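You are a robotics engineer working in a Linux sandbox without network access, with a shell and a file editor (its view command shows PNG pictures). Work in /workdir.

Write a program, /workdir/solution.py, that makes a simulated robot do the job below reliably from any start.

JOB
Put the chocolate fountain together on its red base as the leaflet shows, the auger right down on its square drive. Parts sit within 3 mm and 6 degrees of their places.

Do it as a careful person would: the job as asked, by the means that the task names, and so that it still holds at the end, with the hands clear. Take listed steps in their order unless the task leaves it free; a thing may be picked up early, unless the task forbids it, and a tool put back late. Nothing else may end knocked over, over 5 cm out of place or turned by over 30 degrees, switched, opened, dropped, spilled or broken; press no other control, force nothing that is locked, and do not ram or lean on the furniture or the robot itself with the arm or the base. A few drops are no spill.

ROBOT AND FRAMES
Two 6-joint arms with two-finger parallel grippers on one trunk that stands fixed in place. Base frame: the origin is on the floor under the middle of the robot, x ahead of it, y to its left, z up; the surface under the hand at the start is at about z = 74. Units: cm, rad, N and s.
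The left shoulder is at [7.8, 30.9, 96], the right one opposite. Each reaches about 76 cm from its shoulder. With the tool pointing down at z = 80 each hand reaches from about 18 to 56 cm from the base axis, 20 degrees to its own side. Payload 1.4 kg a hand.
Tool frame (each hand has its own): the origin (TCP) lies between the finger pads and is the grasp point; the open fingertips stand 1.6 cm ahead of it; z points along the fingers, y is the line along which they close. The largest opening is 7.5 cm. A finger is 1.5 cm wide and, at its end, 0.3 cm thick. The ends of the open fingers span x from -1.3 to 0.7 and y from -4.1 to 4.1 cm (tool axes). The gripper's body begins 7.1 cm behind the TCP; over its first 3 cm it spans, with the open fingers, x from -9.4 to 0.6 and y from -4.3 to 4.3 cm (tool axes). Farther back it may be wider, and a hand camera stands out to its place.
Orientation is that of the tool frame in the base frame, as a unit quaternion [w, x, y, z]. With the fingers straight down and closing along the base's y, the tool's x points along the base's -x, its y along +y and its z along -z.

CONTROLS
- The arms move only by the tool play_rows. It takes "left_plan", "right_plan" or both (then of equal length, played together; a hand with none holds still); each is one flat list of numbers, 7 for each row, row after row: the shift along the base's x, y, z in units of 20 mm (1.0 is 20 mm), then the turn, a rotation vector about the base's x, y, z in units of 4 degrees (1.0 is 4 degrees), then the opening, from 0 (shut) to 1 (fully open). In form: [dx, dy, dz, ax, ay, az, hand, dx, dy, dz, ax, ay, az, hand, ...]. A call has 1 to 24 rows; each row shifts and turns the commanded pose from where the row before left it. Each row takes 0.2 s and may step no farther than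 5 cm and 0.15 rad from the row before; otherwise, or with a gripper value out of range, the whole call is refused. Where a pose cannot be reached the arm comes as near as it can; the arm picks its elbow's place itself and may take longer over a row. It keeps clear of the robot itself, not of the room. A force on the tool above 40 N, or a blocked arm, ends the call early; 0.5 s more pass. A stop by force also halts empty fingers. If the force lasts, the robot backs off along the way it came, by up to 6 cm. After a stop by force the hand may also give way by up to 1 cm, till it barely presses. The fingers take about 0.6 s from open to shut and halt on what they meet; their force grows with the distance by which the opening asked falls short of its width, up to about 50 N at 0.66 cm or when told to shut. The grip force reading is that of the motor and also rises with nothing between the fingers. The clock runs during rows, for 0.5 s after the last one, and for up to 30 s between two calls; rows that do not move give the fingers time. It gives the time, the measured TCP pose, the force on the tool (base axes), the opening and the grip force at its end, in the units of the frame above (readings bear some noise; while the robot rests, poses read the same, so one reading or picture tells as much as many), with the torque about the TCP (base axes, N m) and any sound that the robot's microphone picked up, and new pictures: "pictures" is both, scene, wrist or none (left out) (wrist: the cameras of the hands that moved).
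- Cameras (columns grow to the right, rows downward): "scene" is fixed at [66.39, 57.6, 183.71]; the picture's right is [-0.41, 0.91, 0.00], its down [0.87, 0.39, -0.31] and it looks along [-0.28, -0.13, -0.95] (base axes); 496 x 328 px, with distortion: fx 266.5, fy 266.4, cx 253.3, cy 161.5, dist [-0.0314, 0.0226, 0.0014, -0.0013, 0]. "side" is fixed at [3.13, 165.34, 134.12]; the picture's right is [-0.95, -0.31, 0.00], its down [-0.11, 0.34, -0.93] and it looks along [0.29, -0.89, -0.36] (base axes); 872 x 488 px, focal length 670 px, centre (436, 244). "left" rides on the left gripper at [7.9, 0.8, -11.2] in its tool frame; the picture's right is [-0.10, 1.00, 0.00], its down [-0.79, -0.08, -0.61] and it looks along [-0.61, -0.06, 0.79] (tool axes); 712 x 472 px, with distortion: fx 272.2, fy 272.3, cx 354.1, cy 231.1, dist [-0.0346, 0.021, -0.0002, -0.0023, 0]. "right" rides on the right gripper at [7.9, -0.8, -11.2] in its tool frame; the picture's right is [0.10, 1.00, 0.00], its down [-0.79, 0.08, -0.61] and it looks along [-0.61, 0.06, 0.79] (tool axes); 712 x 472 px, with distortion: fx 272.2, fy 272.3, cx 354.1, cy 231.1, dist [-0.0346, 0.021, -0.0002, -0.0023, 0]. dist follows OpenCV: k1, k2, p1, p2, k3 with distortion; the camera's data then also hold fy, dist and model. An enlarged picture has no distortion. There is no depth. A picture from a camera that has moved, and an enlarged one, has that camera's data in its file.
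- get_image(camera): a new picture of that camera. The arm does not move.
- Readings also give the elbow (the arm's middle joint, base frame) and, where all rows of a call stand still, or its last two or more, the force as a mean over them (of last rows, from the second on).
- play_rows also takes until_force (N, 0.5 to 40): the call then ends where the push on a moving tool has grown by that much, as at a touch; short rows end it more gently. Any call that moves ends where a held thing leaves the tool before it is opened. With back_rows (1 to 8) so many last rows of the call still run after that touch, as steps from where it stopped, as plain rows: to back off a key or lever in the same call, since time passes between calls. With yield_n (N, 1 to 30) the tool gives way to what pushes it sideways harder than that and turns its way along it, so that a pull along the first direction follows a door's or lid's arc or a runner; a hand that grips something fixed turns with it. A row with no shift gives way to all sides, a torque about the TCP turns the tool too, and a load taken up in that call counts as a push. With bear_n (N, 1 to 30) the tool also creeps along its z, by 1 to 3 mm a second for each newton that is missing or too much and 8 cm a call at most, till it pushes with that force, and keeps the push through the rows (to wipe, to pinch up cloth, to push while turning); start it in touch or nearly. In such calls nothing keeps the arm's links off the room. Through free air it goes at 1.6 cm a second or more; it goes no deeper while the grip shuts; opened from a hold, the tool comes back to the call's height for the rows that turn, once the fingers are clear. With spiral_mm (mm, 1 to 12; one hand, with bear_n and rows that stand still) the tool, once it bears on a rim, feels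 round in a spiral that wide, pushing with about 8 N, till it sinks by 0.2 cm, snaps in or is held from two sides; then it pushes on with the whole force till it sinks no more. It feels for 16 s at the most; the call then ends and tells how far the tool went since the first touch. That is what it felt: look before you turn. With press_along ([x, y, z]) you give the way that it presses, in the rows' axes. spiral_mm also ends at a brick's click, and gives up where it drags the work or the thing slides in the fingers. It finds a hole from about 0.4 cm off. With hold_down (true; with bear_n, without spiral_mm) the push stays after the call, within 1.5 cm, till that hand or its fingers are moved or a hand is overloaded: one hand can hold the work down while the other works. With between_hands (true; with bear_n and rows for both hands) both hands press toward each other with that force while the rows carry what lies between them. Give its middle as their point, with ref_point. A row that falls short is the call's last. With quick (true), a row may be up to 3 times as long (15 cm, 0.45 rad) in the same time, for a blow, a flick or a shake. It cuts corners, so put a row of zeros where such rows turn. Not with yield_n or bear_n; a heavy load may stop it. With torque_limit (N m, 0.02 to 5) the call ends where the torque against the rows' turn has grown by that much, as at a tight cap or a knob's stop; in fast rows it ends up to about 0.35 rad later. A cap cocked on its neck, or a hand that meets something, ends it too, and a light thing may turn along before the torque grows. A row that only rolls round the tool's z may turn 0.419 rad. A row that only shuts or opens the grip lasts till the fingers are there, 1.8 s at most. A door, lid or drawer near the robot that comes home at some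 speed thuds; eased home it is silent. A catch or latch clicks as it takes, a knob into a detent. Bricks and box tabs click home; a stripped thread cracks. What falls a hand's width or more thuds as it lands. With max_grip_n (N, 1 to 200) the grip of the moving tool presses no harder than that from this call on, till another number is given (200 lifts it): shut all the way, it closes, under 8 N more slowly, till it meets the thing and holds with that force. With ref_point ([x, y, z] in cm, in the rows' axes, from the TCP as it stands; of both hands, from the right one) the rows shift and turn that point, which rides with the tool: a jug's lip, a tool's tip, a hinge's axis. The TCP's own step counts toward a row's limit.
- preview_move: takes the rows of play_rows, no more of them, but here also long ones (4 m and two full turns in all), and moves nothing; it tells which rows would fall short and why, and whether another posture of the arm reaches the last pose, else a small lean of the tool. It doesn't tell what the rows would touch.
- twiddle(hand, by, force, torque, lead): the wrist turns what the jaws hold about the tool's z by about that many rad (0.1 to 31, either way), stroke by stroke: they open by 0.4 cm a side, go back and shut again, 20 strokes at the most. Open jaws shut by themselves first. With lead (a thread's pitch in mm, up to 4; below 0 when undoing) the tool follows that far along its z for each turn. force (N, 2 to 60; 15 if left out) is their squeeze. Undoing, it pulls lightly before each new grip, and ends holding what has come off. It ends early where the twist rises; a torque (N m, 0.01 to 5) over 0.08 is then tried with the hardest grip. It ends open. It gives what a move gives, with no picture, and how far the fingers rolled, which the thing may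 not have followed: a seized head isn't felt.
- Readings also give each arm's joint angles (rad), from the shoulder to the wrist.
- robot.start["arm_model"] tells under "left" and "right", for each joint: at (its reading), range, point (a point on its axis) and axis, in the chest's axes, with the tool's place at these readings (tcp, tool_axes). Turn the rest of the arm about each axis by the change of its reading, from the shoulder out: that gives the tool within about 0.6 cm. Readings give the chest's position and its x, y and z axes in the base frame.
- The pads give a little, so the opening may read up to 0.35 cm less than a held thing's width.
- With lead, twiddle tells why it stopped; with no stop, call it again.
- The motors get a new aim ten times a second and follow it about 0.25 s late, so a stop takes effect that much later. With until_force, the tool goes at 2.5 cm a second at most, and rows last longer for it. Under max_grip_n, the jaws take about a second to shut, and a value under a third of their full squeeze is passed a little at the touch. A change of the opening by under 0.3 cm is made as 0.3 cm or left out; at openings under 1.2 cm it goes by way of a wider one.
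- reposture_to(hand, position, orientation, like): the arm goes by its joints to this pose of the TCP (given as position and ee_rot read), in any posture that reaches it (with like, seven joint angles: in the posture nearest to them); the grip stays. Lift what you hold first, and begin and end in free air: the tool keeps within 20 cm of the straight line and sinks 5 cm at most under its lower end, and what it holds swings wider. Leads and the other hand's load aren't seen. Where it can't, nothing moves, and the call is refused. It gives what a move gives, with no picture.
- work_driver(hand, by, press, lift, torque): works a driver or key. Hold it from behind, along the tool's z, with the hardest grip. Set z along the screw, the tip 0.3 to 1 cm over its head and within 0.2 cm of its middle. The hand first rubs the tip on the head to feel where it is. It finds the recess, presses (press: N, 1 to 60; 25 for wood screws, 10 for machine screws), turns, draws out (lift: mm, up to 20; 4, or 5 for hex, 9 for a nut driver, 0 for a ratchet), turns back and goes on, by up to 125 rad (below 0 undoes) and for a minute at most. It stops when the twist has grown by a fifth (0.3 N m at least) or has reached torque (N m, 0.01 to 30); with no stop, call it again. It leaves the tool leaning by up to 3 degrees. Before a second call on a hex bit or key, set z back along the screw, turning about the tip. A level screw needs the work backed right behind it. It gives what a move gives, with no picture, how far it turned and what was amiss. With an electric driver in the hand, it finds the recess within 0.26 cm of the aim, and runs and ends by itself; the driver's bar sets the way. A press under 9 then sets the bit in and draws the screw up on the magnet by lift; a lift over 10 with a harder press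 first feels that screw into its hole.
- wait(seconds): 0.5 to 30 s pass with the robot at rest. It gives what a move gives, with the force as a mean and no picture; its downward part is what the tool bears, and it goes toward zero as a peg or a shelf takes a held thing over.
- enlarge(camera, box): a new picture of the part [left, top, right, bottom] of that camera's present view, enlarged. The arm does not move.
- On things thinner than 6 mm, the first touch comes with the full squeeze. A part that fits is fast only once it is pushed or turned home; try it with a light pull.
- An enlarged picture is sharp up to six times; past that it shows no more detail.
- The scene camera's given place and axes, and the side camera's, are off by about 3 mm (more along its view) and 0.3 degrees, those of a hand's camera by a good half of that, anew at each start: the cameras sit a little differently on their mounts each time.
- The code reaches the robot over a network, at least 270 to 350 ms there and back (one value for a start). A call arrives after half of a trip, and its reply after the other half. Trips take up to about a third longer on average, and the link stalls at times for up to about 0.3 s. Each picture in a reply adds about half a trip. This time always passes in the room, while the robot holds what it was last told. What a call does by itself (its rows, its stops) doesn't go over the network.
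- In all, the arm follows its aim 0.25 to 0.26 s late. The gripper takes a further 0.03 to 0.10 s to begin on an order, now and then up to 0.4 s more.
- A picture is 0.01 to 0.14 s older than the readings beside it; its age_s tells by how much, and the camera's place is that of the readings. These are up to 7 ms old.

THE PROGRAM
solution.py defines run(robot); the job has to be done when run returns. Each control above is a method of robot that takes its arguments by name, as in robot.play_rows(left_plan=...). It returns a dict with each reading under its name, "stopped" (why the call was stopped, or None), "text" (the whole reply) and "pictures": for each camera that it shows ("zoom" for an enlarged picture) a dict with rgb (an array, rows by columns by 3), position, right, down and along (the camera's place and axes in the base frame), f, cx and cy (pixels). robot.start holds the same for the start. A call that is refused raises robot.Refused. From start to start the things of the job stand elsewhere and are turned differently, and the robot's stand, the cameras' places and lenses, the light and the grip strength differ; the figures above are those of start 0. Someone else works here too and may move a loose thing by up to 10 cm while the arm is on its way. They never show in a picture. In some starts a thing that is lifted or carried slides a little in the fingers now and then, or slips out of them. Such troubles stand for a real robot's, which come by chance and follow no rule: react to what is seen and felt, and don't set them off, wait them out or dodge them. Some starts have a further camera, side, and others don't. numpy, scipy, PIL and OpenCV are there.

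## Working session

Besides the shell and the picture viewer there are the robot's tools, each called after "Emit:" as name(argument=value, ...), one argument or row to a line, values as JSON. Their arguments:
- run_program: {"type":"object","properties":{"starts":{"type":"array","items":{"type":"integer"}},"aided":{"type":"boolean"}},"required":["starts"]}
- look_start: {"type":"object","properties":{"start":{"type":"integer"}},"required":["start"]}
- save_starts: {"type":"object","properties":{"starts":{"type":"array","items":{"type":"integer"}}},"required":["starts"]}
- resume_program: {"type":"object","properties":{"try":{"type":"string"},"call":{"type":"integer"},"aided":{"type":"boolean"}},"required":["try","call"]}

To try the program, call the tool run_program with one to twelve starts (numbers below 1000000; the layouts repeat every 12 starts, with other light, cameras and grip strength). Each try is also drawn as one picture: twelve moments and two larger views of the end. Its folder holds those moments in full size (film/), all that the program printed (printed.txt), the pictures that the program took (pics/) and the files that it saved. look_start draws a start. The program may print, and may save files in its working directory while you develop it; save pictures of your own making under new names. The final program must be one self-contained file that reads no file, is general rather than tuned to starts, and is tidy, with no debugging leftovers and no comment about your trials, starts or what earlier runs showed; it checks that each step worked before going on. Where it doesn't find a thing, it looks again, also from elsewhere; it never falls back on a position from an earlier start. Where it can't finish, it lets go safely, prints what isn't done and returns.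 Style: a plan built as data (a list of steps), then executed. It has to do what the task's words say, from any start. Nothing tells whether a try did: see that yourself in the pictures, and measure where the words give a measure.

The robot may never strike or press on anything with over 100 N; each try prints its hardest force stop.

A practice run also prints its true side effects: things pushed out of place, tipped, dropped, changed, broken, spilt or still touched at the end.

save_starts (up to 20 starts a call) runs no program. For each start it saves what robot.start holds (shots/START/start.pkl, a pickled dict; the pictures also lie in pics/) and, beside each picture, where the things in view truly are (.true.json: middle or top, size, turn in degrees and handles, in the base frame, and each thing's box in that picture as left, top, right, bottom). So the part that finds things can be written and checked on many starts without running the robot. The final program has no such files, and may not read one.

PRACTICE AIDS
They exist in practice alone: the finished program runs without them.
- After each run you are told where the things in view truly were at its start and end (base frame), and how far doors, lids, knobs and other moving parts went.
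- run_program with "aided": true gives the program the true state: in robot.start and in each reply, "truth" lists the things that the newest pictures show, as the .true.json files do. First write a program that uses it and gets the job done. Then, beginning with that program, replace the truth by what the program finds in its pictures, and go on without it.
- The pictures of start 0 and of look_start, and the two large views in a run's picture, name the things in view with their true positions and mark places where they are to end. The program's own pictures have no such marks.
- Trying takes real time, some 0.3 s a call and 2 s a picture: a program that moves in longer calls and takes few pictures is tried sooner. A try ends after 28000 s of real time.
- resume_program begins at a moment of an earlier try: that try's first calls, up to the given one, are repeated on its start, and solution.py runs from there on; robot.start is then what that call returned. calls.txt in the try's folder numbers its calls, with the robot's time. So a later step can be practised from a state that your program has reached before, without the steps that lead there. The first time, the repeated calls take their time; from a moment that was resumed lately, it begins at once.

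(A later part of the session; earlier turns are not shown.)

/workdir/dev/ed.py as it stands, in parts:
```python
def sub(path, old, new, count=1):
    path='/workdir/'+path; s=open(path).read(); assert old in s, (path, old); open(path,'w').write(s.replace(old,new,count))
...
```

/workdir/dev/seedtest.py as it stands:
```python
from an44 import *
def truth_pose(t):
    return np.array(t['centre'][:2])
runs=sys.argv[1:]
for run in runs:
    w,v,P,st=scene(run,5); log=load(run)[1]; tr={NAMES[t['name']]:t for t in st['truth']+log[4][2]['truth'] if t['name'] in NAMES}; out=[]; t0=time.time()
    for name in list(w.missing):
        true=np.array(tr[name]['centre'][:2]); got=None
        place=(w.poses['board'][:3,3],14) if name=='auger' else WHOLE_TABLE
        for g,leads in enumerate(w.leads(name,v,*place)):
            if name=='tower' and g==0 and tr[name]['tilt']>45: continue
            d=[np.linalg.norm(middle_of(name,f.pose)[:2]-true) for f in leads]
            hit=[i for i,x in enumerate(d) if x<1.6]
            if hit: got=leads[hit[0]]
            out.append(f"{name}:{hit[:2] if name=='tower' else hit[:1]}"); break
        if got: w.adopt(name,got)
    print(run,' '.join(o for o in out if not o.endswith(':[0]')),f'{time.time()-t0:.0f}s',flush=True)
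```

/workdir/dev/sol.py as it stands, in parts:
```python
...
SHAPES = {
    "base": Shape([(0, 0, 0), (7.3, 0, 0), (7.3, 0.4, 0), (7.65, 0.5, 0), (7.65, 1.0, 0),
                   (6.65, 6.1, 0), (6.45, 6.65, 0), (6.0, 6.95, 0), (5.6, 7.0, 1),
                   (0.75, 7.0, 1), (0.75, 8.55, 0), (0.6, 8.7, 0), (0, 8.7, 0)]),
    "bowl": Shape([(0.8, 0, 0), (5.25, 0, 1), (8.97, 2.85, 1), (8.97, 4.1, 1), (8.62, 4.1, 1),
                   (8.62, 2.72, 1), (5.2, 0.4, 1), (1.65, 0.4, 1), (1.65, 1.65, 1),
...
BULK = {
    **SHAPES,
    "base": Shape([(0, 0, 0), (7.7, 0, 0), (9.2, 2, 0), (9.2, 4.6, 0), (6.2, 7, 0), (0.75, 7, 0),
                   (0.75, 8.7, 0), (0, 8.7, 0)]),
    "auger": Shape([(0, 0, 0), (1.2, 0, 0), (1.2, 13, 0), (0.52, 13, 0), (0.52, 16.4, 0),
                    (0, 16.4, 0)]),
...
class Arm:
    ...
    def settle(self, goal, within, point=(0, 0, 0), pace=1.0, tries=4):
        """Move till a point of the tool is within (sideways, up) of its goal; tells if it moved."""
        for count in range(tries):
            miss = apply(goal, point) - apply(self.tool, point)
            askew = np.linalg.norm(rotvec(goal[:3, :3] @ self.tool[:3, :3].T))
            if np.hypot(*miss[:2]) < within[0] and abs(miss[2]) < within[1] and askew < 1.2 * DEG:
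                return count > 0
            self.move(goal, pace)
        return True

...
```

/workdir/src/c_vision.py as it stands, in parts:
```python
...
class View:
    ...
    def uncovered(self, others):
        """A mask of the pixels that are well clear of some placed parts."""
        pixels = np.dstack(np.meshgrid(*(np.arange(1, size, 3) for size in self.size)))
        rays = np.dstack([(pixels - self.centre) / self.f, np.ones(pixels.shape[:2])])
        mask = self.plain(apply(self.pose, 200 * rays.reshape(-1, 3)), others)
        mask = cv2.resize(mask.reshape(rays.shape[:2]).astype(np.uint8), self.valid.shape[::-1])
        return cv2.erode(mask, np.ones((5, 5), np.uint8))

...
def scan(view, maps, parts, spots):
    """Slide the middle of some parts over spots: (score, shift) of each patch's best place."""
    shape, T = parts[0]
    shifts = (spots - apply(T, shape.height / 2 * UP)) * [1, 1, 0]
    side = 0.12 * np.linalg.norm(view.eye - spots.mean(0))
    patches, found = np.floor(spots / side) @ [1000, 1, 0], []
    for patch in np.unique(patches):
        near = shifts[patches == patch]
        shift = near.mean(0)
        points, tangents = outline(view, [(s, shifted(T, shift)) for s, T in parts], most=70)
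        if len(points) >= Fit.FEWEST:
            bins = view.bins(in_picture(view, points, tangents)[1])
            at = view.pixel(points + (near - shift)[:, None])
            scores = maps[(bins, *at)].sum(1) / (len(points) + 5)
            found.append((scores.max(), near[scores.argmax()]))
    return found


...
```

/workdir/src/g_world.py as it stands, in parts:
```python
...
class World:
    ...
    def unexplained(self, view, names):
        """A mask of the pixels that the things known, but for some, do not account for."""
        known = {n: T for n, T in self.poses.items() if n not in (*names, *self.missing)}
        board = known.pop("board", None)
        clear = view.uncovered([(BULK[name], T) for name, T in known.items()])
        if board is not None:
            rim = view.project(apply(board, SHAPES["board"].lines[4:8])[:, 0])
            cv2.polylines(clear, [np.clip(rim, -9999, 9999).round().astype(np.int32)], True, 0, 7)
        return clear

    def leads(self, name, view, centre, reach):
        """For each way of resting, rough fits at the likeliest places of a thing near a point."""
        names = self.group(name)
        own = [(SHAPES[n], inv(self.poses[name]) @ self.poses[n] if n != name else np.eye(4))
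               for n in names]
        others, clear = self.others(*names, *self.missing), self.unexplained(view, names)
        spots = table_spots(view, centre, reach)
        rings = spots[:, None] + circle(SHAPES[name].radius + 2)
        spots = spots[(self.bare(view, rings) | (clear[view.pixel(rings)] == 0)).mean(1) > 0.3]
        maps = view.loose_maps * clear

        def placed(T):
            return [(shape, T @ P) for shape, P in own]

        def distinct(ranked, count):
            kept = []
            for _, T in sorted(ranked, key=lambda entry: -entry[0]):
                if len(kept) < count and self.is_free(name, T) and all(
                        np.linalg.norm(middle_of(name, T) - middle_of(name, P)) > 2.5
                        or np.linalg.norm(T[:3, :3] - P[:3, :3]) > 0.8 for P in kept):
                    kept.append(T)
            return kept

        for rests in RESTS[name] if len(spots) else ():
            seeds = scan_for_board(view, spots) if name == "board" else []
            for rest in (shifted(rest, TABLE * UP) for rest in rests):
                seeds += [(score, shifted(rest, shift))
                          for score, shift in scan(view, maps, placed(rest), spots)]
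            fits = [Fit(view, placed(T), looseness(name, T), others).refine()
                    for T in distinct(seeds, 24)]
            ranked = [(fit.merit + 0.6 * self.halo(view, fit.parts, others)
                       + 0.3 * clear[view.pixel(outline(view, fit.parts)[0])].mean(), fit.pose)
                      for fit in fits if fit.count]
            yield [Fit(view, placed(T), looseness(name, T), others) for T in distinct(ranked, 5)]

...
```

View /tmp/a.png

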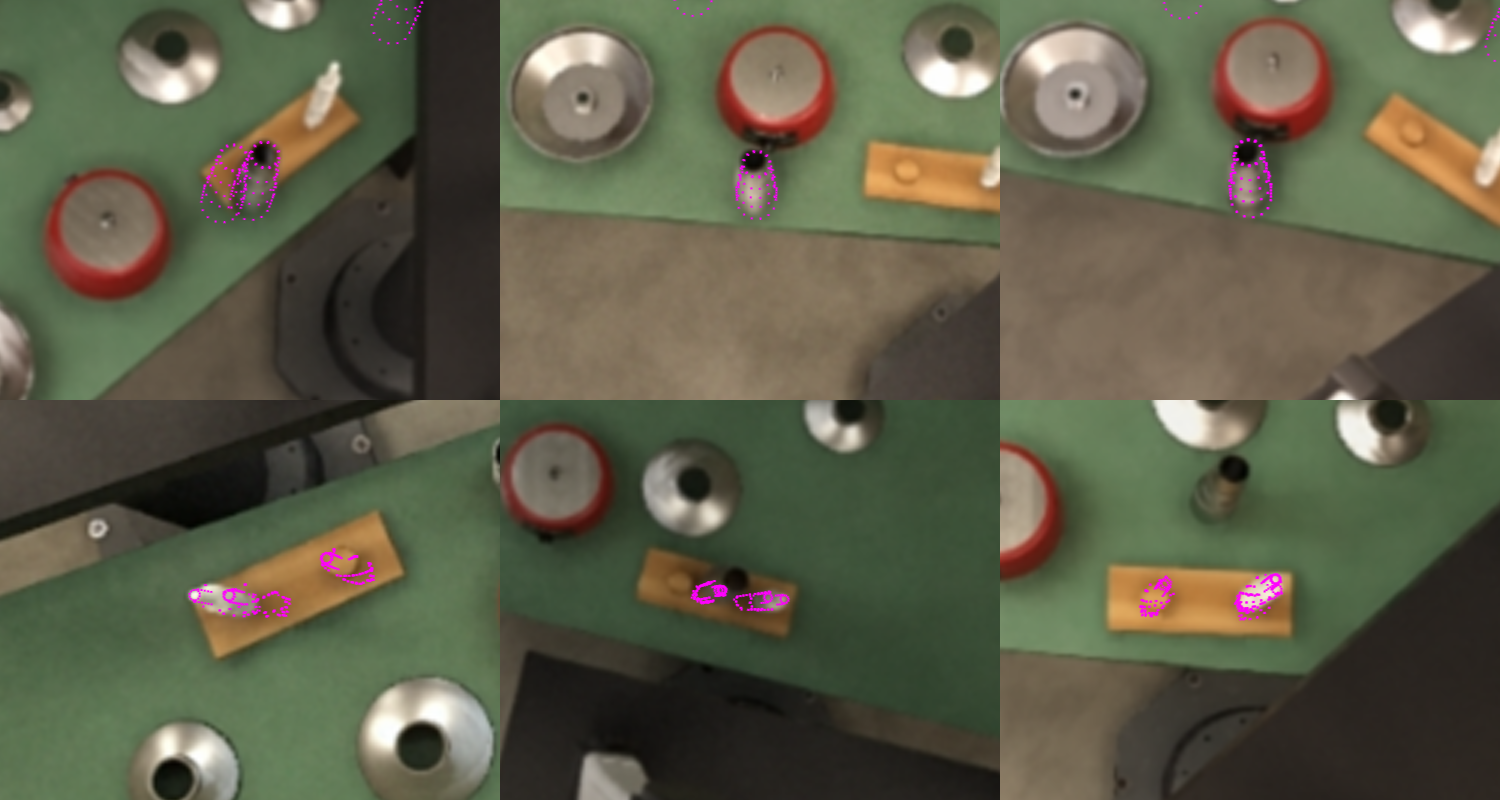

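```bash
cd /workdir && PYTHONPATH=dev python3 - <<'EOF'
from ed import *
P='src/g_world.py'
sub(P,'view.uncovered([(BULK[name], T) for name, T in known.items()])','view.uncovered([(SHAPES[name], T) for name, T in known.items()])')
sub(P,'True, 0, 7)','True, 0, 5)')
sub(P,'maps = view.loose_maps * clear','maps = np.where(clear, view.loose_maps, 0.3)')
sub(P,'or np.linalg.norm(T[:3, :3] - P[:3, :3]) > 0.8 for P in kept','or T[:3, 2] @ P[:3, 2] < 0.9 for P in kept')
sub(P,'fit.merit + 0.6 * self.halo','fit.merit + 0.35 * self.halo')
sub(P,'+ 0.3 * clear[view','+ 0.15 * clear[view')
P='src/c_vision.py'
sub(P,'''    patches, found = np.floor(spots / side) @ [1000, 1, 0], []
''','''    patches, cells = (np.floor(spots * parts / side) @ [1000, 1, 0] for parts in (1, 3))
    found = []
'''.replace('spots * parts / side','spots * count / side').replace('for parts in','for count in'))
sub(P,'''            found.append((scores.max(), near[scores.argmax()]))
''','''            order = np.argsort(-scores)
            best = order[np.unique(cells[patches == patch][order], return_index=True)[1]]
            found += zip(scores[best], near[best])
''')
sub(P,"(score, shift) of each patch's best place","(score, shift) of each cell's best place")
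EOF
python3 build.py dev/hook.py; cd dev; export OMP_NUM_THREADS=1; (python3 seedtest.py 16/0 16/1 16/2 16/3 16/4 16/5 16/6 16/7 16/8 16/9 16/10 16/11 17/8 > /tmp/p1 2>&1 & python3 seedtest.py 18/24 18/25 18/26 18/27 18/28 18/29 18/30 18/31 18/33 18/34 18/35 18/128 > /tmp/p2 2>&1; wait; cat /tmp/p1 /tmp/p2 | paste - - -)
```

```text
16/0 auger:[1] 4s	16/1 tower:[1] 4s	16/2  5s
16/3  5s	16/4  4s	16/5  5s
16/6  4s	16/7  4s	16/8 tower:[0, 1] 12s
16/9  4s	16/10 tower:[1] 4s	16/11  5s
17/8 tower:[0, 1] 14s	18/24  4s	18/25  5s
18/26  5s	18/27  4s	18/28 auger:[1] 4s
18/29  4s	18/30  4s	18/31 auger:[] 4s
18/33  5s	18/34 tower:[3] 4s	18/35 tower:[1] 5s
18/128 tower:[1] 15s		
```

```bash
cd /workdir; ls; wc -l src/*.py; cat src/g_world.py
```

```text
build.py
dev
mont.py
pics
runs
shots
solution.py
src
start0
  102 src/a_geometry.py
  194 src/b_shapes.py
  309 src/c_vision.py
   77 src/d_chain.py
   50 src/d_plan.py
  221 src/e_arm.py
  255 src/f_planner.py
  295 src/g_world.py
  336 src/h_skills.py
   62 src/z_run.py
 1901 total


# -------------------------------------------------------- what is where

# The ways in which each thing may rest, in groups that are tried one after the other, and by
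# how much its height and its turn may differ when it stands.
RESTS = {
    "base": [UPRIGHT], "bowl": [UPRIGHT], "large": [UPRIGHT], "middle": [UPRIGHT],
    "small": [UPRIGHT], "board": [()],
    "auger": [shifted(spun(np.arange(0, 360, 45) * DEG), UP),
              np.vstack([lying("auger", 6) @ turn for turn in spun(TURNS[::12])])],
    "tower": [shifted(UPRIGHT, 0.5 * UP), lying("tower", 6)],
    "crown": [UPRIGHT, [pose(2.7 * UP, rot([0, np.pi, 0]))], lying("crown", 15)],
}
HEIGHT_DOUBT = {"tower": 0.5, "auger": 0.05}
YAW_DOUBT = {"board": 3, "auger": 15, "drive": 5}
GOOD, SURE = 0.5, 0.72
WHOLE_TABLE = np.array([52.0, 20, TABLE]), 72


def twirl(name, T, share=1.0):
    """The doubt about a thing's turn round its own axis."""
    twist = np.r_[0, 0, 0, T[:3, 2]] * YAW_DOUBT.get(name, 0) * DEG * share
    return np.outer(twist, twist)


def looseness(name, T):
    """The doubt about a thing that rests somewhere."""
    standing = lean(T) < 0.5
    return twirl(name, T) + spread([0.5, 0.5, HEIGHT_DOUBT.get(name, 0.02) if standing else 0.03],
                                   [0.1, 0.1, 0.1 if standing or lean(T) > 3 else 3])


class World:
    """The things' poses and the arms' errors, kept together in one Kalman filter."""

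    def __init__(self, robot):
        self.robot = robot
        self.arms = [Arm(robot, side) for side in ("left", "right")]
        self.poses, self.fountain, self.missing = {}, ["base"], list(RESTS)
        self.slots, size = {}, 0
        for key in [*self.arms, *SHAPES]:
            count = Arm.ERRORS if key in self.arms else 6
            self.slots[key], size = np.arange(size, size + count), size + count
        self.doubt = np.zeros((size, size))
        for arm in self.arms:
            self.forget(arm, arm.first_doubt())

    def forget(self, key, doubt, follows=None):
        """Give something a fresh doubt, added to that of the thing it stands on, if any."""
        slot = self.slots[key]
        source = slot if follows is None else self.slots[follows]
        carry = np.diag([1, 1, 1, 0, 0, 0]) if follows else np.zeros((len(slot), len(slot)))
        self.doubt[slot] = carry @ self.doubt[source]
        self.doubt[:, slot] = self.doubt[:, source] @ carry
        self.doubt[np.ix_(slot, slot)] += doubt

    def put(self, name, T, doubt=None):
        """Note that a thing rests somewhere, loose."""
        self.poses[name] = T
        self.forget(name, looseness(name, T) if doubt is None else doubt)

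    def fix(self, name, T):
        """Note that a part is fitted on the base."""
        self.poses[name] = T
        self.fountain += [name] * (name not in self.fountain)
        self.forget(name, spread([0.07, 0.07, 0.05], [0.3, 0.3, YAW_DOUBT.get(name, 0.1)]), "base")

    def remove(self, name):
        self.poses.pop(name, None)
        self.fountain = [fitted for fitted in self.fountain if fitted != name]

    def lose(self, name, last):
        """Note that a thing has to be sought, and reckon with it under its last place."""
        self.missing += [name] * (name not in self.missing)
        if name not in self.poses:
            self.put(name, pose([*middle_of(name, last)[:2], TABLE]))

    def others(self, *names):
        return [(SHAPES[name], T) for name, T in self.poses.items() if name not in names]

    def group(self, name):
        """A thing with what is fitted on it."""
        return self.fountain if name == "base" else [name]

    # The hand cameras.

    def hand_view(self, arm):
        view = View(self.robot.get_image(camera=arm.side)["pictures"][arm.side])
        view.pose = arm.tool @ arm.mount
        view.riders = [(solid, inv(arm.mount)) for solid in gripper_solids(arm.width)]
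        return view

    def drift(self, arm):
        """Allow for the hand's error changing as it moves, and for things being nudged."""
        keep, slot = np.exp(-arm.travel / 0.5), self.slots[arm][Arm.DRIFT]
        arm.errors[Arm.DRIFT] *= keep
        arm.travel = 0.0
        self.doubt[slot] *= keep
        self.doubt[:, slot] *= keep
        self.doubt[np.ix_(slot, slot)] += (1 - keep ** 2) * DRIFT
        for name, axis in product(self.poses, (0, 1)):
            slot = [self.slots[each][axis] for each in self.group(name)]
            self.doubt[np.ix_(slot, slot)] += 0.015 ** 2

    def predict(self, arm, view, name):
        """A fit that starts where a thing should show, and that twist's slopes by the state."""
        T = self.poses[name]
        slopes = np.zeros((6, len(self.doubt)))
        slopes[:, self.slots[name]], slopes[:, self.slots[arm]] = np.eye(6), -arm.slopes(T[:3, 3])
        sight = T[:3, 3] + SHAPES[name].height / 2 * T[:3, 2] - view.eye
        unmodelled = spread(0.02 + 0.001 * np.linalg.norm(sight), 0.3)
        unmodelled[:3, :3] += np.outer(sight, sight) * 0.005 ** 2
        return Fit(view, [(SHAPES[name], T)], slopes @ self.doubt @ slopes.T + unmodelled,
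                   self.others(name)), slopes

    def absorb(self, arm, fit, slopes):
        """Correct the whole state by one thing's fit."""
        gain = self.doubt @ slopes.T @ fit.stiffness
        change = gain @ fit.twist
        self.doubt = self.doubt - gain @ (fit.prior - fit.doubt) @ gain.T
        self.doubt = (self.doubt + self.doubt.T) / 2
        for each in self.arms:
            each.errors += change[self.slots[each]]
        for name, T in self.poses.items():
            self.poses[name] = twisted(change[self.slots[name]], T[:3, 3]) @ T
        fit.view.pose = arm.tool @ arm.mount

    def check_hold(self, arm, view):
        """Find the held part in the hand, where it may have slid."""
        tool, shape = arm.tool, SHAPES[arm.load]
        T = tool @ arm.hold
        axes = lever(tool[:3, 3], T[:3, 3]) @ np.kron(np.eye(2), tool[:3, :3])
        firm = axes @ spread([0.12, 0.1, 0.12], [1, 1.5, 1]) @ axes.T
        rocking = 12 if arm.grip.width < 1 else 3
        slid = axes @ spread([0.6, 0.5, 0.6], [rocking, 7.5, 2]) @ axes.T + spread([0, 0, 0.8])
        fits = [Fit(view, [(shape, T)], prior + twirl(arm.load, T, 0.15), self.others()).search()
                for prior in (firm, slid)]
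        fit = fits[1] if fits[1].support > fits[0].support + 0.08 else fits[0]
        if fit.support > 0.8 * GOOD:
            arm.hold = inv(tool) @ fit.pose
        view.riders.append((shape, inv(arm.mount) @ arm.hold))
        return fit

    def look(self, arm):
        """Take a picture with a hand's camera and learn from it; gives it and each thing's fit."""
        self.drift(arm)
        view = self.hand_view(arm)
        fits = {arm.load: self.check_hold(arm, view)} if arm.load else {}
        sizes = {name: len(outline(view, [(SHAPES[name], T)], self.others(name))[0])
                 for name, T in self.poses.items()
                 if name not in self.missing and np.linalg.norm(T[:3, 3] - view.eye) < 55}
        for name in sorted(sizes, key=sizes.get, reverse=True):
            if sizes[name] >= 25:
                fit, slopes = self.predict(arm, view, name)
                fits[name] = fit = fit.search()
                if fit.merit > 0.9 * GOOD:
                    self.absorb(arm, fit, slopes)
        return view, fits

    # Searching.

    def scene_view(self):
        view = View(self.robot.get_image(camera="scene")["pictures"]["scene"])
        for arm in self.arms:
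            (centres,), radii = arm.balls(arm.tool[None], arm.width)
            upper = np.linspace(centres[-1], arm.chain.hub, 6)
            view.riders.append((Balls(np.vstack([centres, upper]), np.r_[radii, [4.3] * 6] + 0.5),
                                inv(view.pose)))
        return view

    def enlarged(self, camera, view, parts, border):
        """A close view of some placed parts through a camera that has taken a view."""
        pixels = view.project([apply(T, z * UP) + (shape.radius + border) * np.array([x, y, 0])
                               for shape, T in parts for z in (0, shape.height)
                               for x, y in product((-1, 1), repeat=2)])
        share = np.clip((np.ptp(pixels, axis=0) / view.size).max(), 1 / 6, 1)
        corner = np.clip((pixels.min(0) + pixels.max(0) - share * view.size) / 2, 0,
                         (1 - share) * view.size)
        box = [int(v) for v in (*corner, *(corner + share * view.size))]
        close = View(self.robot.enlarge(camera=camera, box=box)["pictures"]["zoom"])
        close.pose, close.riders = view.pose, view.riders
        return close

    def is_free(self, name, T):
        """Whether a thing could be at a pose, for all the things known."""
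        middle = middle_of(name, T)
        for other, P in self.poses.items():
            if other not in (*self.group(name), *self.missing) and "board" not in (name, other):
                gap = np.hypot(*(middle_of(other, P) - middle)[:2])
                if gap < 0.75 * (SHAPES[name].radius + SHAPES[other].radius):
                    return False
        return min(np.linalg.norm(middle - arm.chain.hub) for arm in self.arms) < 86

    def bare(self, view, points):
        """Which points show the table or lie under the board."""
        bare = view.tints(points)[0]
        if "board" in self.poses:
            bare |= (abs(apply(inv(self.poses["board"]), points)[..., :2]) < [10.5, 4]).all(-1)
        return bare

    def halo(self, view, parts, others):
        """The share of bare table round a thing; a drawing on the leaflet has little."""
        shape, T = parts[0]
        axis = apply(T, np.linspace(0, shape.height, 3)[:, None] * UP) * [1, 1, 0] + TABLE * UP
        ring = np.vstack(axis[:, None] + circle(shape.radius + 1.5))
        ring = ring[view.plain(ring, parts + others)]
        return self.bare(view, ring).mean() if len(ring) > 8 else 1

    def unexplained(self, view, names):
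        """A mask of the pixels that the things known, but for some, do not account for."""
        known = {n: T for n, T in self.poses.items() if n not in (*names, *self.missing)}
        board = known.pop("board", None)
        clear = view.uncovered([(SHAPES[name], T) for name, T in known.items()])
        if board is not None:
            rim = view.project(apply(board, SHAPES["board"].lines[4:8])[:, 0])
            cv2.polylines(clear, [np.clip(rim, -9999, 9999).round().astype(np.int32)], True, 0, 5)
        return clear

    def leads(self, name, view, centre, reach):
        """For each way of resting, rough fits at the likeliest places of a thing near a point."""
        names = self.group(name)
        own = [(SHAPES[n], inv(self.poses[name]) @ self.poses[n] if n != name else np.eye(4))
               for n in names]
        others, clear = self.others(*names, *self.missing), self.unexplained(view, names)
        spots = table_spots(view, centre, reach)
        rings = spots[:, None] + circle(SHAPES[name].radius + 2)
        spots = spots[(self.bare(view, rings) | (clear[view.pixel(rings)] == 0)).mean(1) > 0.3]
        maps = np.where(clear, view.loose_maps, 0.3)

        def placed(T):
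            return [(shape, T @ P) for shape, P in own]

        def distinct(ranked, count):
            kept = []
            for _, T in sorted(ranked, key=lambda entry: -entry[0]):
                if len(kept) < count and self.is_free(name, T) and all(
                        np.linalg.norm(middle_of(name, T) - middle_of(name, P)) > 2.5
                        or T[:3, 2] @ P[:3, 2] < 0.9 for P in kept):
                    kept.append(T)
            return kept

        for rests in RESTS[name] if len(spots) else ():
            seeds = scan_for_board(view, spots) if name == "board" else []
            for rest in (shifted(rest, TABLE * UP) for rest in rests):
                seeds += [(score, shifted(rest, shift))
                          for score, shift in scan(view, maps, placed(rest), spots)]
            fits = [Fit(view, placed(T), looseness(name, T), others).refine()
                    for T in distinct(seeds, 24)]
            ranked = [(fit.merit + 0.35 * self.halo(view, fit.parts, others)
                       + 0.15 * clear[view.pixel(outline(view, fit.parts)[0])].mean(), fit.pose)
                      for fit in fits if fit.count]
            yield [Fit(view, placed(T), looseness(name, T), others) for T in distinct(ranked, 5)]

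    def hunt(self, name, camera, view, centre, reach, askew=False):
        """Seek a thing on the table near a point, checking the likeliest places close up."""
        best, credit = None, GOOD
        for leads in self.leads(name, view, centre, reach):
            for lead in leads:
                close = self.enlarged(camera, view, lead.parts, 2.5) if camera else view
                for loose in (0, 1) if askew else (0,):
                    prior = lead.prior + loose * spread([0.5, 0.5, 1], 10)
                    fit = Fit(close, lead.parts, prior, lead.others).search()
                    doubt = 0.5 * max(0.6 - self.halo(view, fit.parts, fit.others), 0) + 0.1 * loose
                    if fit.merit - doubt > credit:
                        best, credit = fit, fit.merit - doubt
                if best and best.view is close and credit > SURE - 0.1:
                    break
            if credit > SURE:
                break
        return best

    def adopt(self, name, fit):
        """Take on the pose of a thing that was found, and of what is fitted on it."""
        self.put(name, fit.pose, fit.prior)
        for fitted, (_, T) in list(zip(self.group(name), fit.parts))[1:]:
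            self.fix(fitted, T)
        self.missing = [other for other in self.missing if other != name]

    def survey(self, camera, view, askew=False):
        """Seek the missing things in a camera's view, first where each is most likely."""
        for name in self.missing:
            hint = self.poses.get(name, self.poses.get("board") if name == "auger" else None)
            for place in ([] if hint is None else [(hint[:3, 3], 14)]) + [WHOLE_TABLE]:
                fit = self.hunt(name, camera, view, *place, askew)
                if fit:
                    self.adopt(name, fit)
                    break

    def read_turn(self, arm, view, name, T, turns, doubt):
        """The best fit of a thing, turned by any of some angles, in a hand's close view."""
        close = self.enlarged(arm.side, view, [(SHAPES[name], T)], 1.5)
        return max((Fit(close, [(SHAPES[name], T @ turn)], doubt + twirl(name, T),
                        self.others(name, "base")).search() for turn in spun(turns)),
                   key=lambda fit: fit.merit)
```

```bash
cd /workdir; cat src/h_skills.py
```

```text
# ------------------------------------------------------------ getting about

def perch(arm, bearing):
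    """A pose high up and close to the shoulder."""
    return pose(arm.chain.hub * [1, 1, 0] + [30 * np.cos(bearing), 30 * np.sin(bearing), 111],
                tool_axes(bearing, 35 * DEG))


def bearing_of(arm, point):
    return np.arctan2(*(point[:2] - arm.chain.hub[:2])[::-1])


def vantage(arm, point, poses, distance, aside=0, slant=17):
    """A free tool pose from which the hand's camera shows a point clear of the fingers."""
    sight, tools, costs = rot([0, -17 * DEG, 0]) @ UP, [], []
    for tilt, turn, far in product(range(-32, 73, 8), range(-45, 46, 15), (1, 1.2, 1.45, 1.8)):
        R = tool_axes(bearing_of(arm, point) + turn * DEG, tilt * DEG)
        tools.append(pose(point - R @ (far * distance * sight + arm.mount[:3, 3]), R))
        costs.append(0.05 * abs(abs(tilt - 17) - slant) + 0.01 * abs(tilt)
                     + 0.03 * abs(turn - aside) + 4 * (far - 1))
    tools = np.array(tools)
    costs = costs + strain(arm, tools)
    costs[room(arm, tools, arm.width, poses, load=arm.burden).min(0) < arm.margin + 0.5] = np.inf
    if not np.isfinite(costs).any():
        raise Setback(f"the {arm.side} hand cannot look there")
    return tools[costs.argmin()]


class Hands:
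    """The moves and looks that all the work is made of."""

    def __init__(self, robot):
        self.world = World(robot)
        self.arms, self.poses = self.world.arms, self.world.poses
        self.parked, self.ground = {}, None

    def go(self, arm, goal):
        """Travel clear of the things, with the other arm out of the way."""
        for other in self.arms:
            if other is not arm and other not in self.parked:
                self.park(other)
        self.travel(arm, goal)

    def travel(self, arm, goal):
        self.parked.pop(arm, None)
        arm.follow(route(arm, goal, self.poses))

    def park(self, arm, bearing=95):
        """Swing an arm out to its own side."""
        if self.parked.get(arm) == bearing:
            return
        rest, start = perch(arm, np.sign(arm.chain.hub[1]) * bearing * DEG), arm.tool
        if self.ground:
            self.travel(arm, rest)
        else:
            high = perch(arm, bearing_of(arm, start[:3, 3]))
            arm.follow(np.vstack([arm.line(start, high, 3), arm.line(high, rest, 3.5)]))
        self.parked[arm] = bearing

    def look(self, arm, wanted=None):
        """Look with a hand, and follow up things that are no longer where they were."""
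        view, fits = self.world.look(arm)
        for name, fit in fits.items():
            fitted = name in self.world.fountain
            gone = all(f.merit < 0.7 * GOOD for n, f in fits.items()
                       if n in self.world.group("base" if fitted else name))
            needed = name == wanted or fitted and wanted in self.world.fountain
            if gone and name not in (arm.load, "board") and fit.count > (25 if needed else 70):
                self.chase("base" if fitted else name, view, needed)
        return view

    def chase(self, name, view, needed):
        before = self.poses[name]
        fit = self.world.hunt(name, None, view, before[:3, 3], 11)
        if fit and (needed or fit.merit > GOOD + 0.15 and np.linalg.norm(fit.pose - before) > 1.5):
            self.world.adopt(name, fit)
            if needed or not any(arm.load for arm in self.arms):
                raise Setback(f"the {name} has been moved")
        elif needed:
            raise Lost(name, before)

    def view_of(self, arm, name, distance, aside=0, slant=17):
        """Go and look at a thing with a hand."""
        middle = middle_of(name, self.poses[name])
        self.go(arm, vantage(arm, middle, self.poses, distance, aside, slant))
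        return self.look(arm, name)

    def calibrate(self, arm, name):
        """Learn an arm's errors from some looks before it goes near anything."""
        if arm.margin > Arm.CLOSE:
            for aside in (-25, 25):
                self.view_of(arm, name, 36, aside)
            arm.margin = Arm.CLOSE

    def find(self):
        """Seek the missing things: with the scene camera, the arms aside, then with the hands."""
        world = self.world
        for bearing in (95, 135, 60):
            if world.missing:
                for arm in self.arms:
                    self.park(arm, bearing)
                world.survey("scene", world.scene_view(), askew=bearing != 95)
        world.missing = [name for name in world.missing if name != "board"]
        for aside, arm in product((30, -30), self.arms):
            if world.missing and self.poses:
                last = self.poses.get(world.missing[0], next(iter(self.poses.values())))
                with suppress(Setback):
                    self.go(arm, vantage(arm, last[:3, 3], self.poses, 45, aside))
                    world.survey(arm.side, world.look(arm)[0], askew=aside < 0)
        if world.missing:
            raise Setback("cannot find the " + ", ".join(world.missing))
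        self.ground = self.ground or ground_of(self.poses)


# ------------------------------------------------------------ handling parts

class Job(Hands):
    """Taking parts, moving them about the table and fitting them."""

    def close_in(self, step, choice):
        """Bring the open fingers round a part, looking on the way."""
        arm, name = choice.arm, step.part
        for share in (0.35, 0, 0, 0):
            self.look(arm, name)
            start, goal = arm.tool[:3, 3], self.poses[name] @ choice.grasp
            if strain(arm, goal[None])[0] == np.inf:
                raise Setback(f"the {name} is out of reach for that grasp")
            if share:
                arm.move(backed(goal, share), 1.5)
            else:
                arm.settle(goal, (0.18, 0.13), choice.grip.touch)
                if np.linalg.norm(arm.tool[:3, 3] - start) < 0.6:
                    break

    def take(self, step, choice):
        """Grip a part and lift it free."""
        arm, name, grip = choice.arm, step.part, choice.grip
        self.calibrate(arm, name)
        arm.open_to(gape(grip))
        entry = backed(self.poses[name] @ choice.grasp)
        try:
            self.go(arm, entry)
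        except Setback:
            arm.shunned.append(entry)
            raise
        try:
            self.close_in(step, choice)
            T = self.poses[name]
            hold = inv(arm.tool) @ T
            arm.open_to(0)
            if abs(arm.width - grip.width + 0.15) > min(0.45, 0.55 * grip.width):
                raise Setback(f"the {name} is not between the fingers")
        except Setback:
            arm.shunned.append(entry)
            arm.open_to(gape(grip))
            arm.move(entry, 1.2)
            raise
        rise = rise_of(step, T, self.poses)
        arm.load, arm.grip = name, grip
        arm.hold = hold = shifted(hold, [0, -apply(hold, grip.point)[1], 0])
        self.world.remove(name)
        arm.carry(shifted(arm.held, rise * UP), 0.8)
        self.look(arm)
        slid = np.linalg.norm(apply(arm.hold, grip.point) - apply(hold, grip.point))
        if slid > 0.8 and T[2, 3] < TABLE + 4 and not step.twists:
            self.lower(arm, T)
            raise Setback(f"the {name} has slid in the fingers")

    def let_go(self, arm):
        """Open the fingers and draw the hand away."""
        arm.relax()
        arm.load = None
        arm.open_to(gape(arm.grip))
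        arm.move(backed(arm.tool), 1.2)

    def lower(self, arm, spot):
        """Let the held part down on the table, let go and see where it is."""
        name = arm.load
        arm.carry(shifted(spot, 0.6 * UP))
        arm.carry(shifted(spot, -0.3 * UP), 0.4, learn=False)
        self.world.put(name, pose([*arm.held[:2, 3], spot[2, 3]], spot[:3, :3]))
        self.let_go(arm)
        self.look(arm, name)

    def set_down(self, arm, spot):
        """Carry the held part to a pose on the table and leave it there."""
        cost, turn = best_turn(arm, STEPS[arm.load], spot, self.poses)
        if cost == np.inf:
            raise Setback(f"the {arm.load} cannot be put there as it is held")
        self.go(arm, shifted(spot @ turn, 2.6 * UP) @ inv(arm.hold))
        self.look(arm)
        self.lower(arm, spot @ turn)

    def put_away(self, arm):
        """Set the held part down wherever the hand can."""
        spot = Prospect(self.arms, STEPS[arm.load], self.poses).refuge(arm, self.ground)
        if spot is None:
            raise Setback(f"there is no place to put the {arm.load} down")
        self.set_down(arm, spot)

    def read_drive(self, arm):
        """Read from close by how the square drive is turned."""
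        for aside in (0, 30, -30):
            if "drive" not in self.poses:
                top = self.poses["base"][:3, 3] + 9.5 * UP
                self.go(arm, vantage(arm, top, self.poses, 20, aside))
                view = self.look(arm, "base")
                T = pose(self.poses["base"][:3, 3] + 8.7 * UP)
                fit = self.world.read_turn(arm, view, "drive", T, TURNS[:9],
                                           spread([0.12, 0.12, 0.05], 0.2))
                if fit.merit > 0.8 * GOOD:
                    self.world.fix("drive", pose(T[:3, 3], rot(yaw(fit.pose) * UP)))

    def read_twirl(self, arm, name):
        """Read from the side how a part is turned round its axis."""
        view = self.view_of(arm, name, 25, slant=45 if lean(self.poses[name]) < 0.5 else 17)
        T = self.poses[name]
        fit = self.world.read_turn(arm, view, name, T, TURNS[::3], spread(0.3, 0.2))
        if fit.merit > GOOD:
            self.world.put(name, pose([*fit.pose[:2, 3], T[2, 3]], fit.pose[:3, :3]),
                           looseness(name, T) / 9)

    def choose(self, step):
        choice = Prospect(self.arms, step, self.poses).direct(self.poses[step.part])
        if choice.cost == np.inf:
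            raise Setback(f"no hand can take the {step.part} to its place")
        return choice

    def fetch(self, step):
        """Take a part by a grasp that can put it in its place; gives the arm."""
        choice = self.choose(step)
        self.calibrate(choice.arm, "base")
        if step.twists:
            self.read_drive(choice.arm)
            self.read_twirl(choice.arm, step.part)
            choice = self.choose(step)
        self.take(step, choice)
        return choice.arm

    def stand_off(self, arm, tool):
        """A pose short of another, from where the load does not hide what is under that one."""
        back = -unit(tool[:3, 2] * [1, 1, 0])
        tools = np.array([shifted(tool, far * back + high * UP)
                          for far in (10, 7, 4, 0) for high in (2, 5, 0)])
        fine = np.isfinite(strain(arm, tools)) & (
            room(arm, tools, arm.width, self.poses, load=arm.burden).min(0) > 1.4)
        return tools[fine.argmax()] if fine.any() else tool

    def seat(self, arm, step):
        """Bring the held part over the base, lower it through each narrow place and let go."""
        cost, turn = seating_turn(arm, step, self.poses)
        if cost == np.inf:
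            raise Setback(f"the {step.part} cannot be put in its place as it is held")

        def place(height, twist=0):
            T = shifted(seat_of(step, self.poses), (height - step.seat) * UP)
            return T @ turn @ spun(twist * DEG)[0]

        above = step.gates[0][0] + 1.6
        self.go(arm, self.stand_off(arm, place(above) @ inv(arm.hold)))
        self.look(arm, "base")
        self.go(arm, place(above) @ inv(arm.hold))
        try:
            for gate in step.gates:
                self.thread(arm, step, place, *gate)
        except Setback:
            if arm.load:  # Otherwise it has slipped, and may well have fallen into its place.
                arm.carry(shifted(arm.held, max((place(above) - arm.held)[2, 3], 0.1) * UP))
                raise
        self.world.fix(step.part, pose(place(step.seat)[:3, 3], rot(yaw(arm.held) * UP)))
        self.let_go(arm)
        self.inspect(arm, step)

    def sink(self, arm, place, height, stroke=1.3, learn=True):
        """Lower the held part in strokes; tells whether it got there without catching."""
        start = (arm.held - place(0))[2, 3]
        count = int(np.ceil(max(start - height, 0) / stroke))
        for aim in np.linspace(start, height, count + 1)[1:]:
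            arm.carry(place(aim), learn=learn)
            if (arm.held - place(aim))[2, 3] > 0.45:
                return False
        return True

    def thread(self, arm, step, place, gate, leeway):
        """Pass a narrow place, and go home if it is the last.

        The joints run true only while they keep their direction, so the part glides down on its
        aim, and goes back up for a fresh run if it is off the axis or catches.
        """
        last = gate == step.gates[-1][0]
        for attempt in range(14):
            twists = step.twists or (0,)
            aimed = partial(place, twist=twists[attempt % len(twists)])
            self.sink(arm, aimed, gate + 1.6)
            self.look(arm, "base")
            for height in (1.1, 0.7, 0.35) if last else (0.7,):
                arm.carry(aimed(gate + height))
            if np.hypot(*(arm.held - aimed(0))[:2, 3]) < leeway * (1.1 + 0.15 * attempt):
                arm.carry(aimed(gate - 0.6), learn=False)
                if last:
                    self.look(arm)
                if (arm.held - aimed(gate))[2, 3] < -0.25 and (not last or self.home(arm, step, aimed)):
                    return
            arm.carry(aimed(gate + 1.9))
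        raise Setback(f"the {step.part} does not go down")

    def home(self, arm, step, place):
        """Press the held part lightly to its seat; tells whether it is there."""
        self.sink(arm, place, step.seat + 0.2, learn=False)
        for press in (0.2, 0.5):
            arm.carry(place(step.seat - press), learn=False)
            self.look(arm)
            if (arm.held - place(step.seat))[2, 3] < 0.2 and lean(arm.held) < 4 * DEG:
                return True
        return False

    def inspect(self, arm, step):
        """Check with the fingers clear that a part sits in its place."""
        name, view = step.part, self.look(arm)
        T, others = self.poses[name], self.world.others(name)
        for rise in (0, *(gate - step.seat for gate, _ in step.gates)):
            doubt = spread([0.12, 0.12, 0.6], [3, 3, 0]) * (4 if rise else 1) + twirl(name, T)
            fit = Fit(view, [(SHAPES[name], shifted(T, rise * UP))], doubt, others).search()
            if fit.count < 40 and not rise:
                return
            if fit.merit > (GOOD if rise else 0.8 * GOOD):
                break
        else:
            self.world.remove(name)
            raise Lost(name, T)
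        if abs(fit.pose - T)[2, 3] > 0.35 or lean(fit.pose) > 5 * DEG:
            self.world.remove(name)
            self.world.put(name, fit.pose, spread(0.2, 1))
            raise Setback(f"the {name} does not sit in its place")
```

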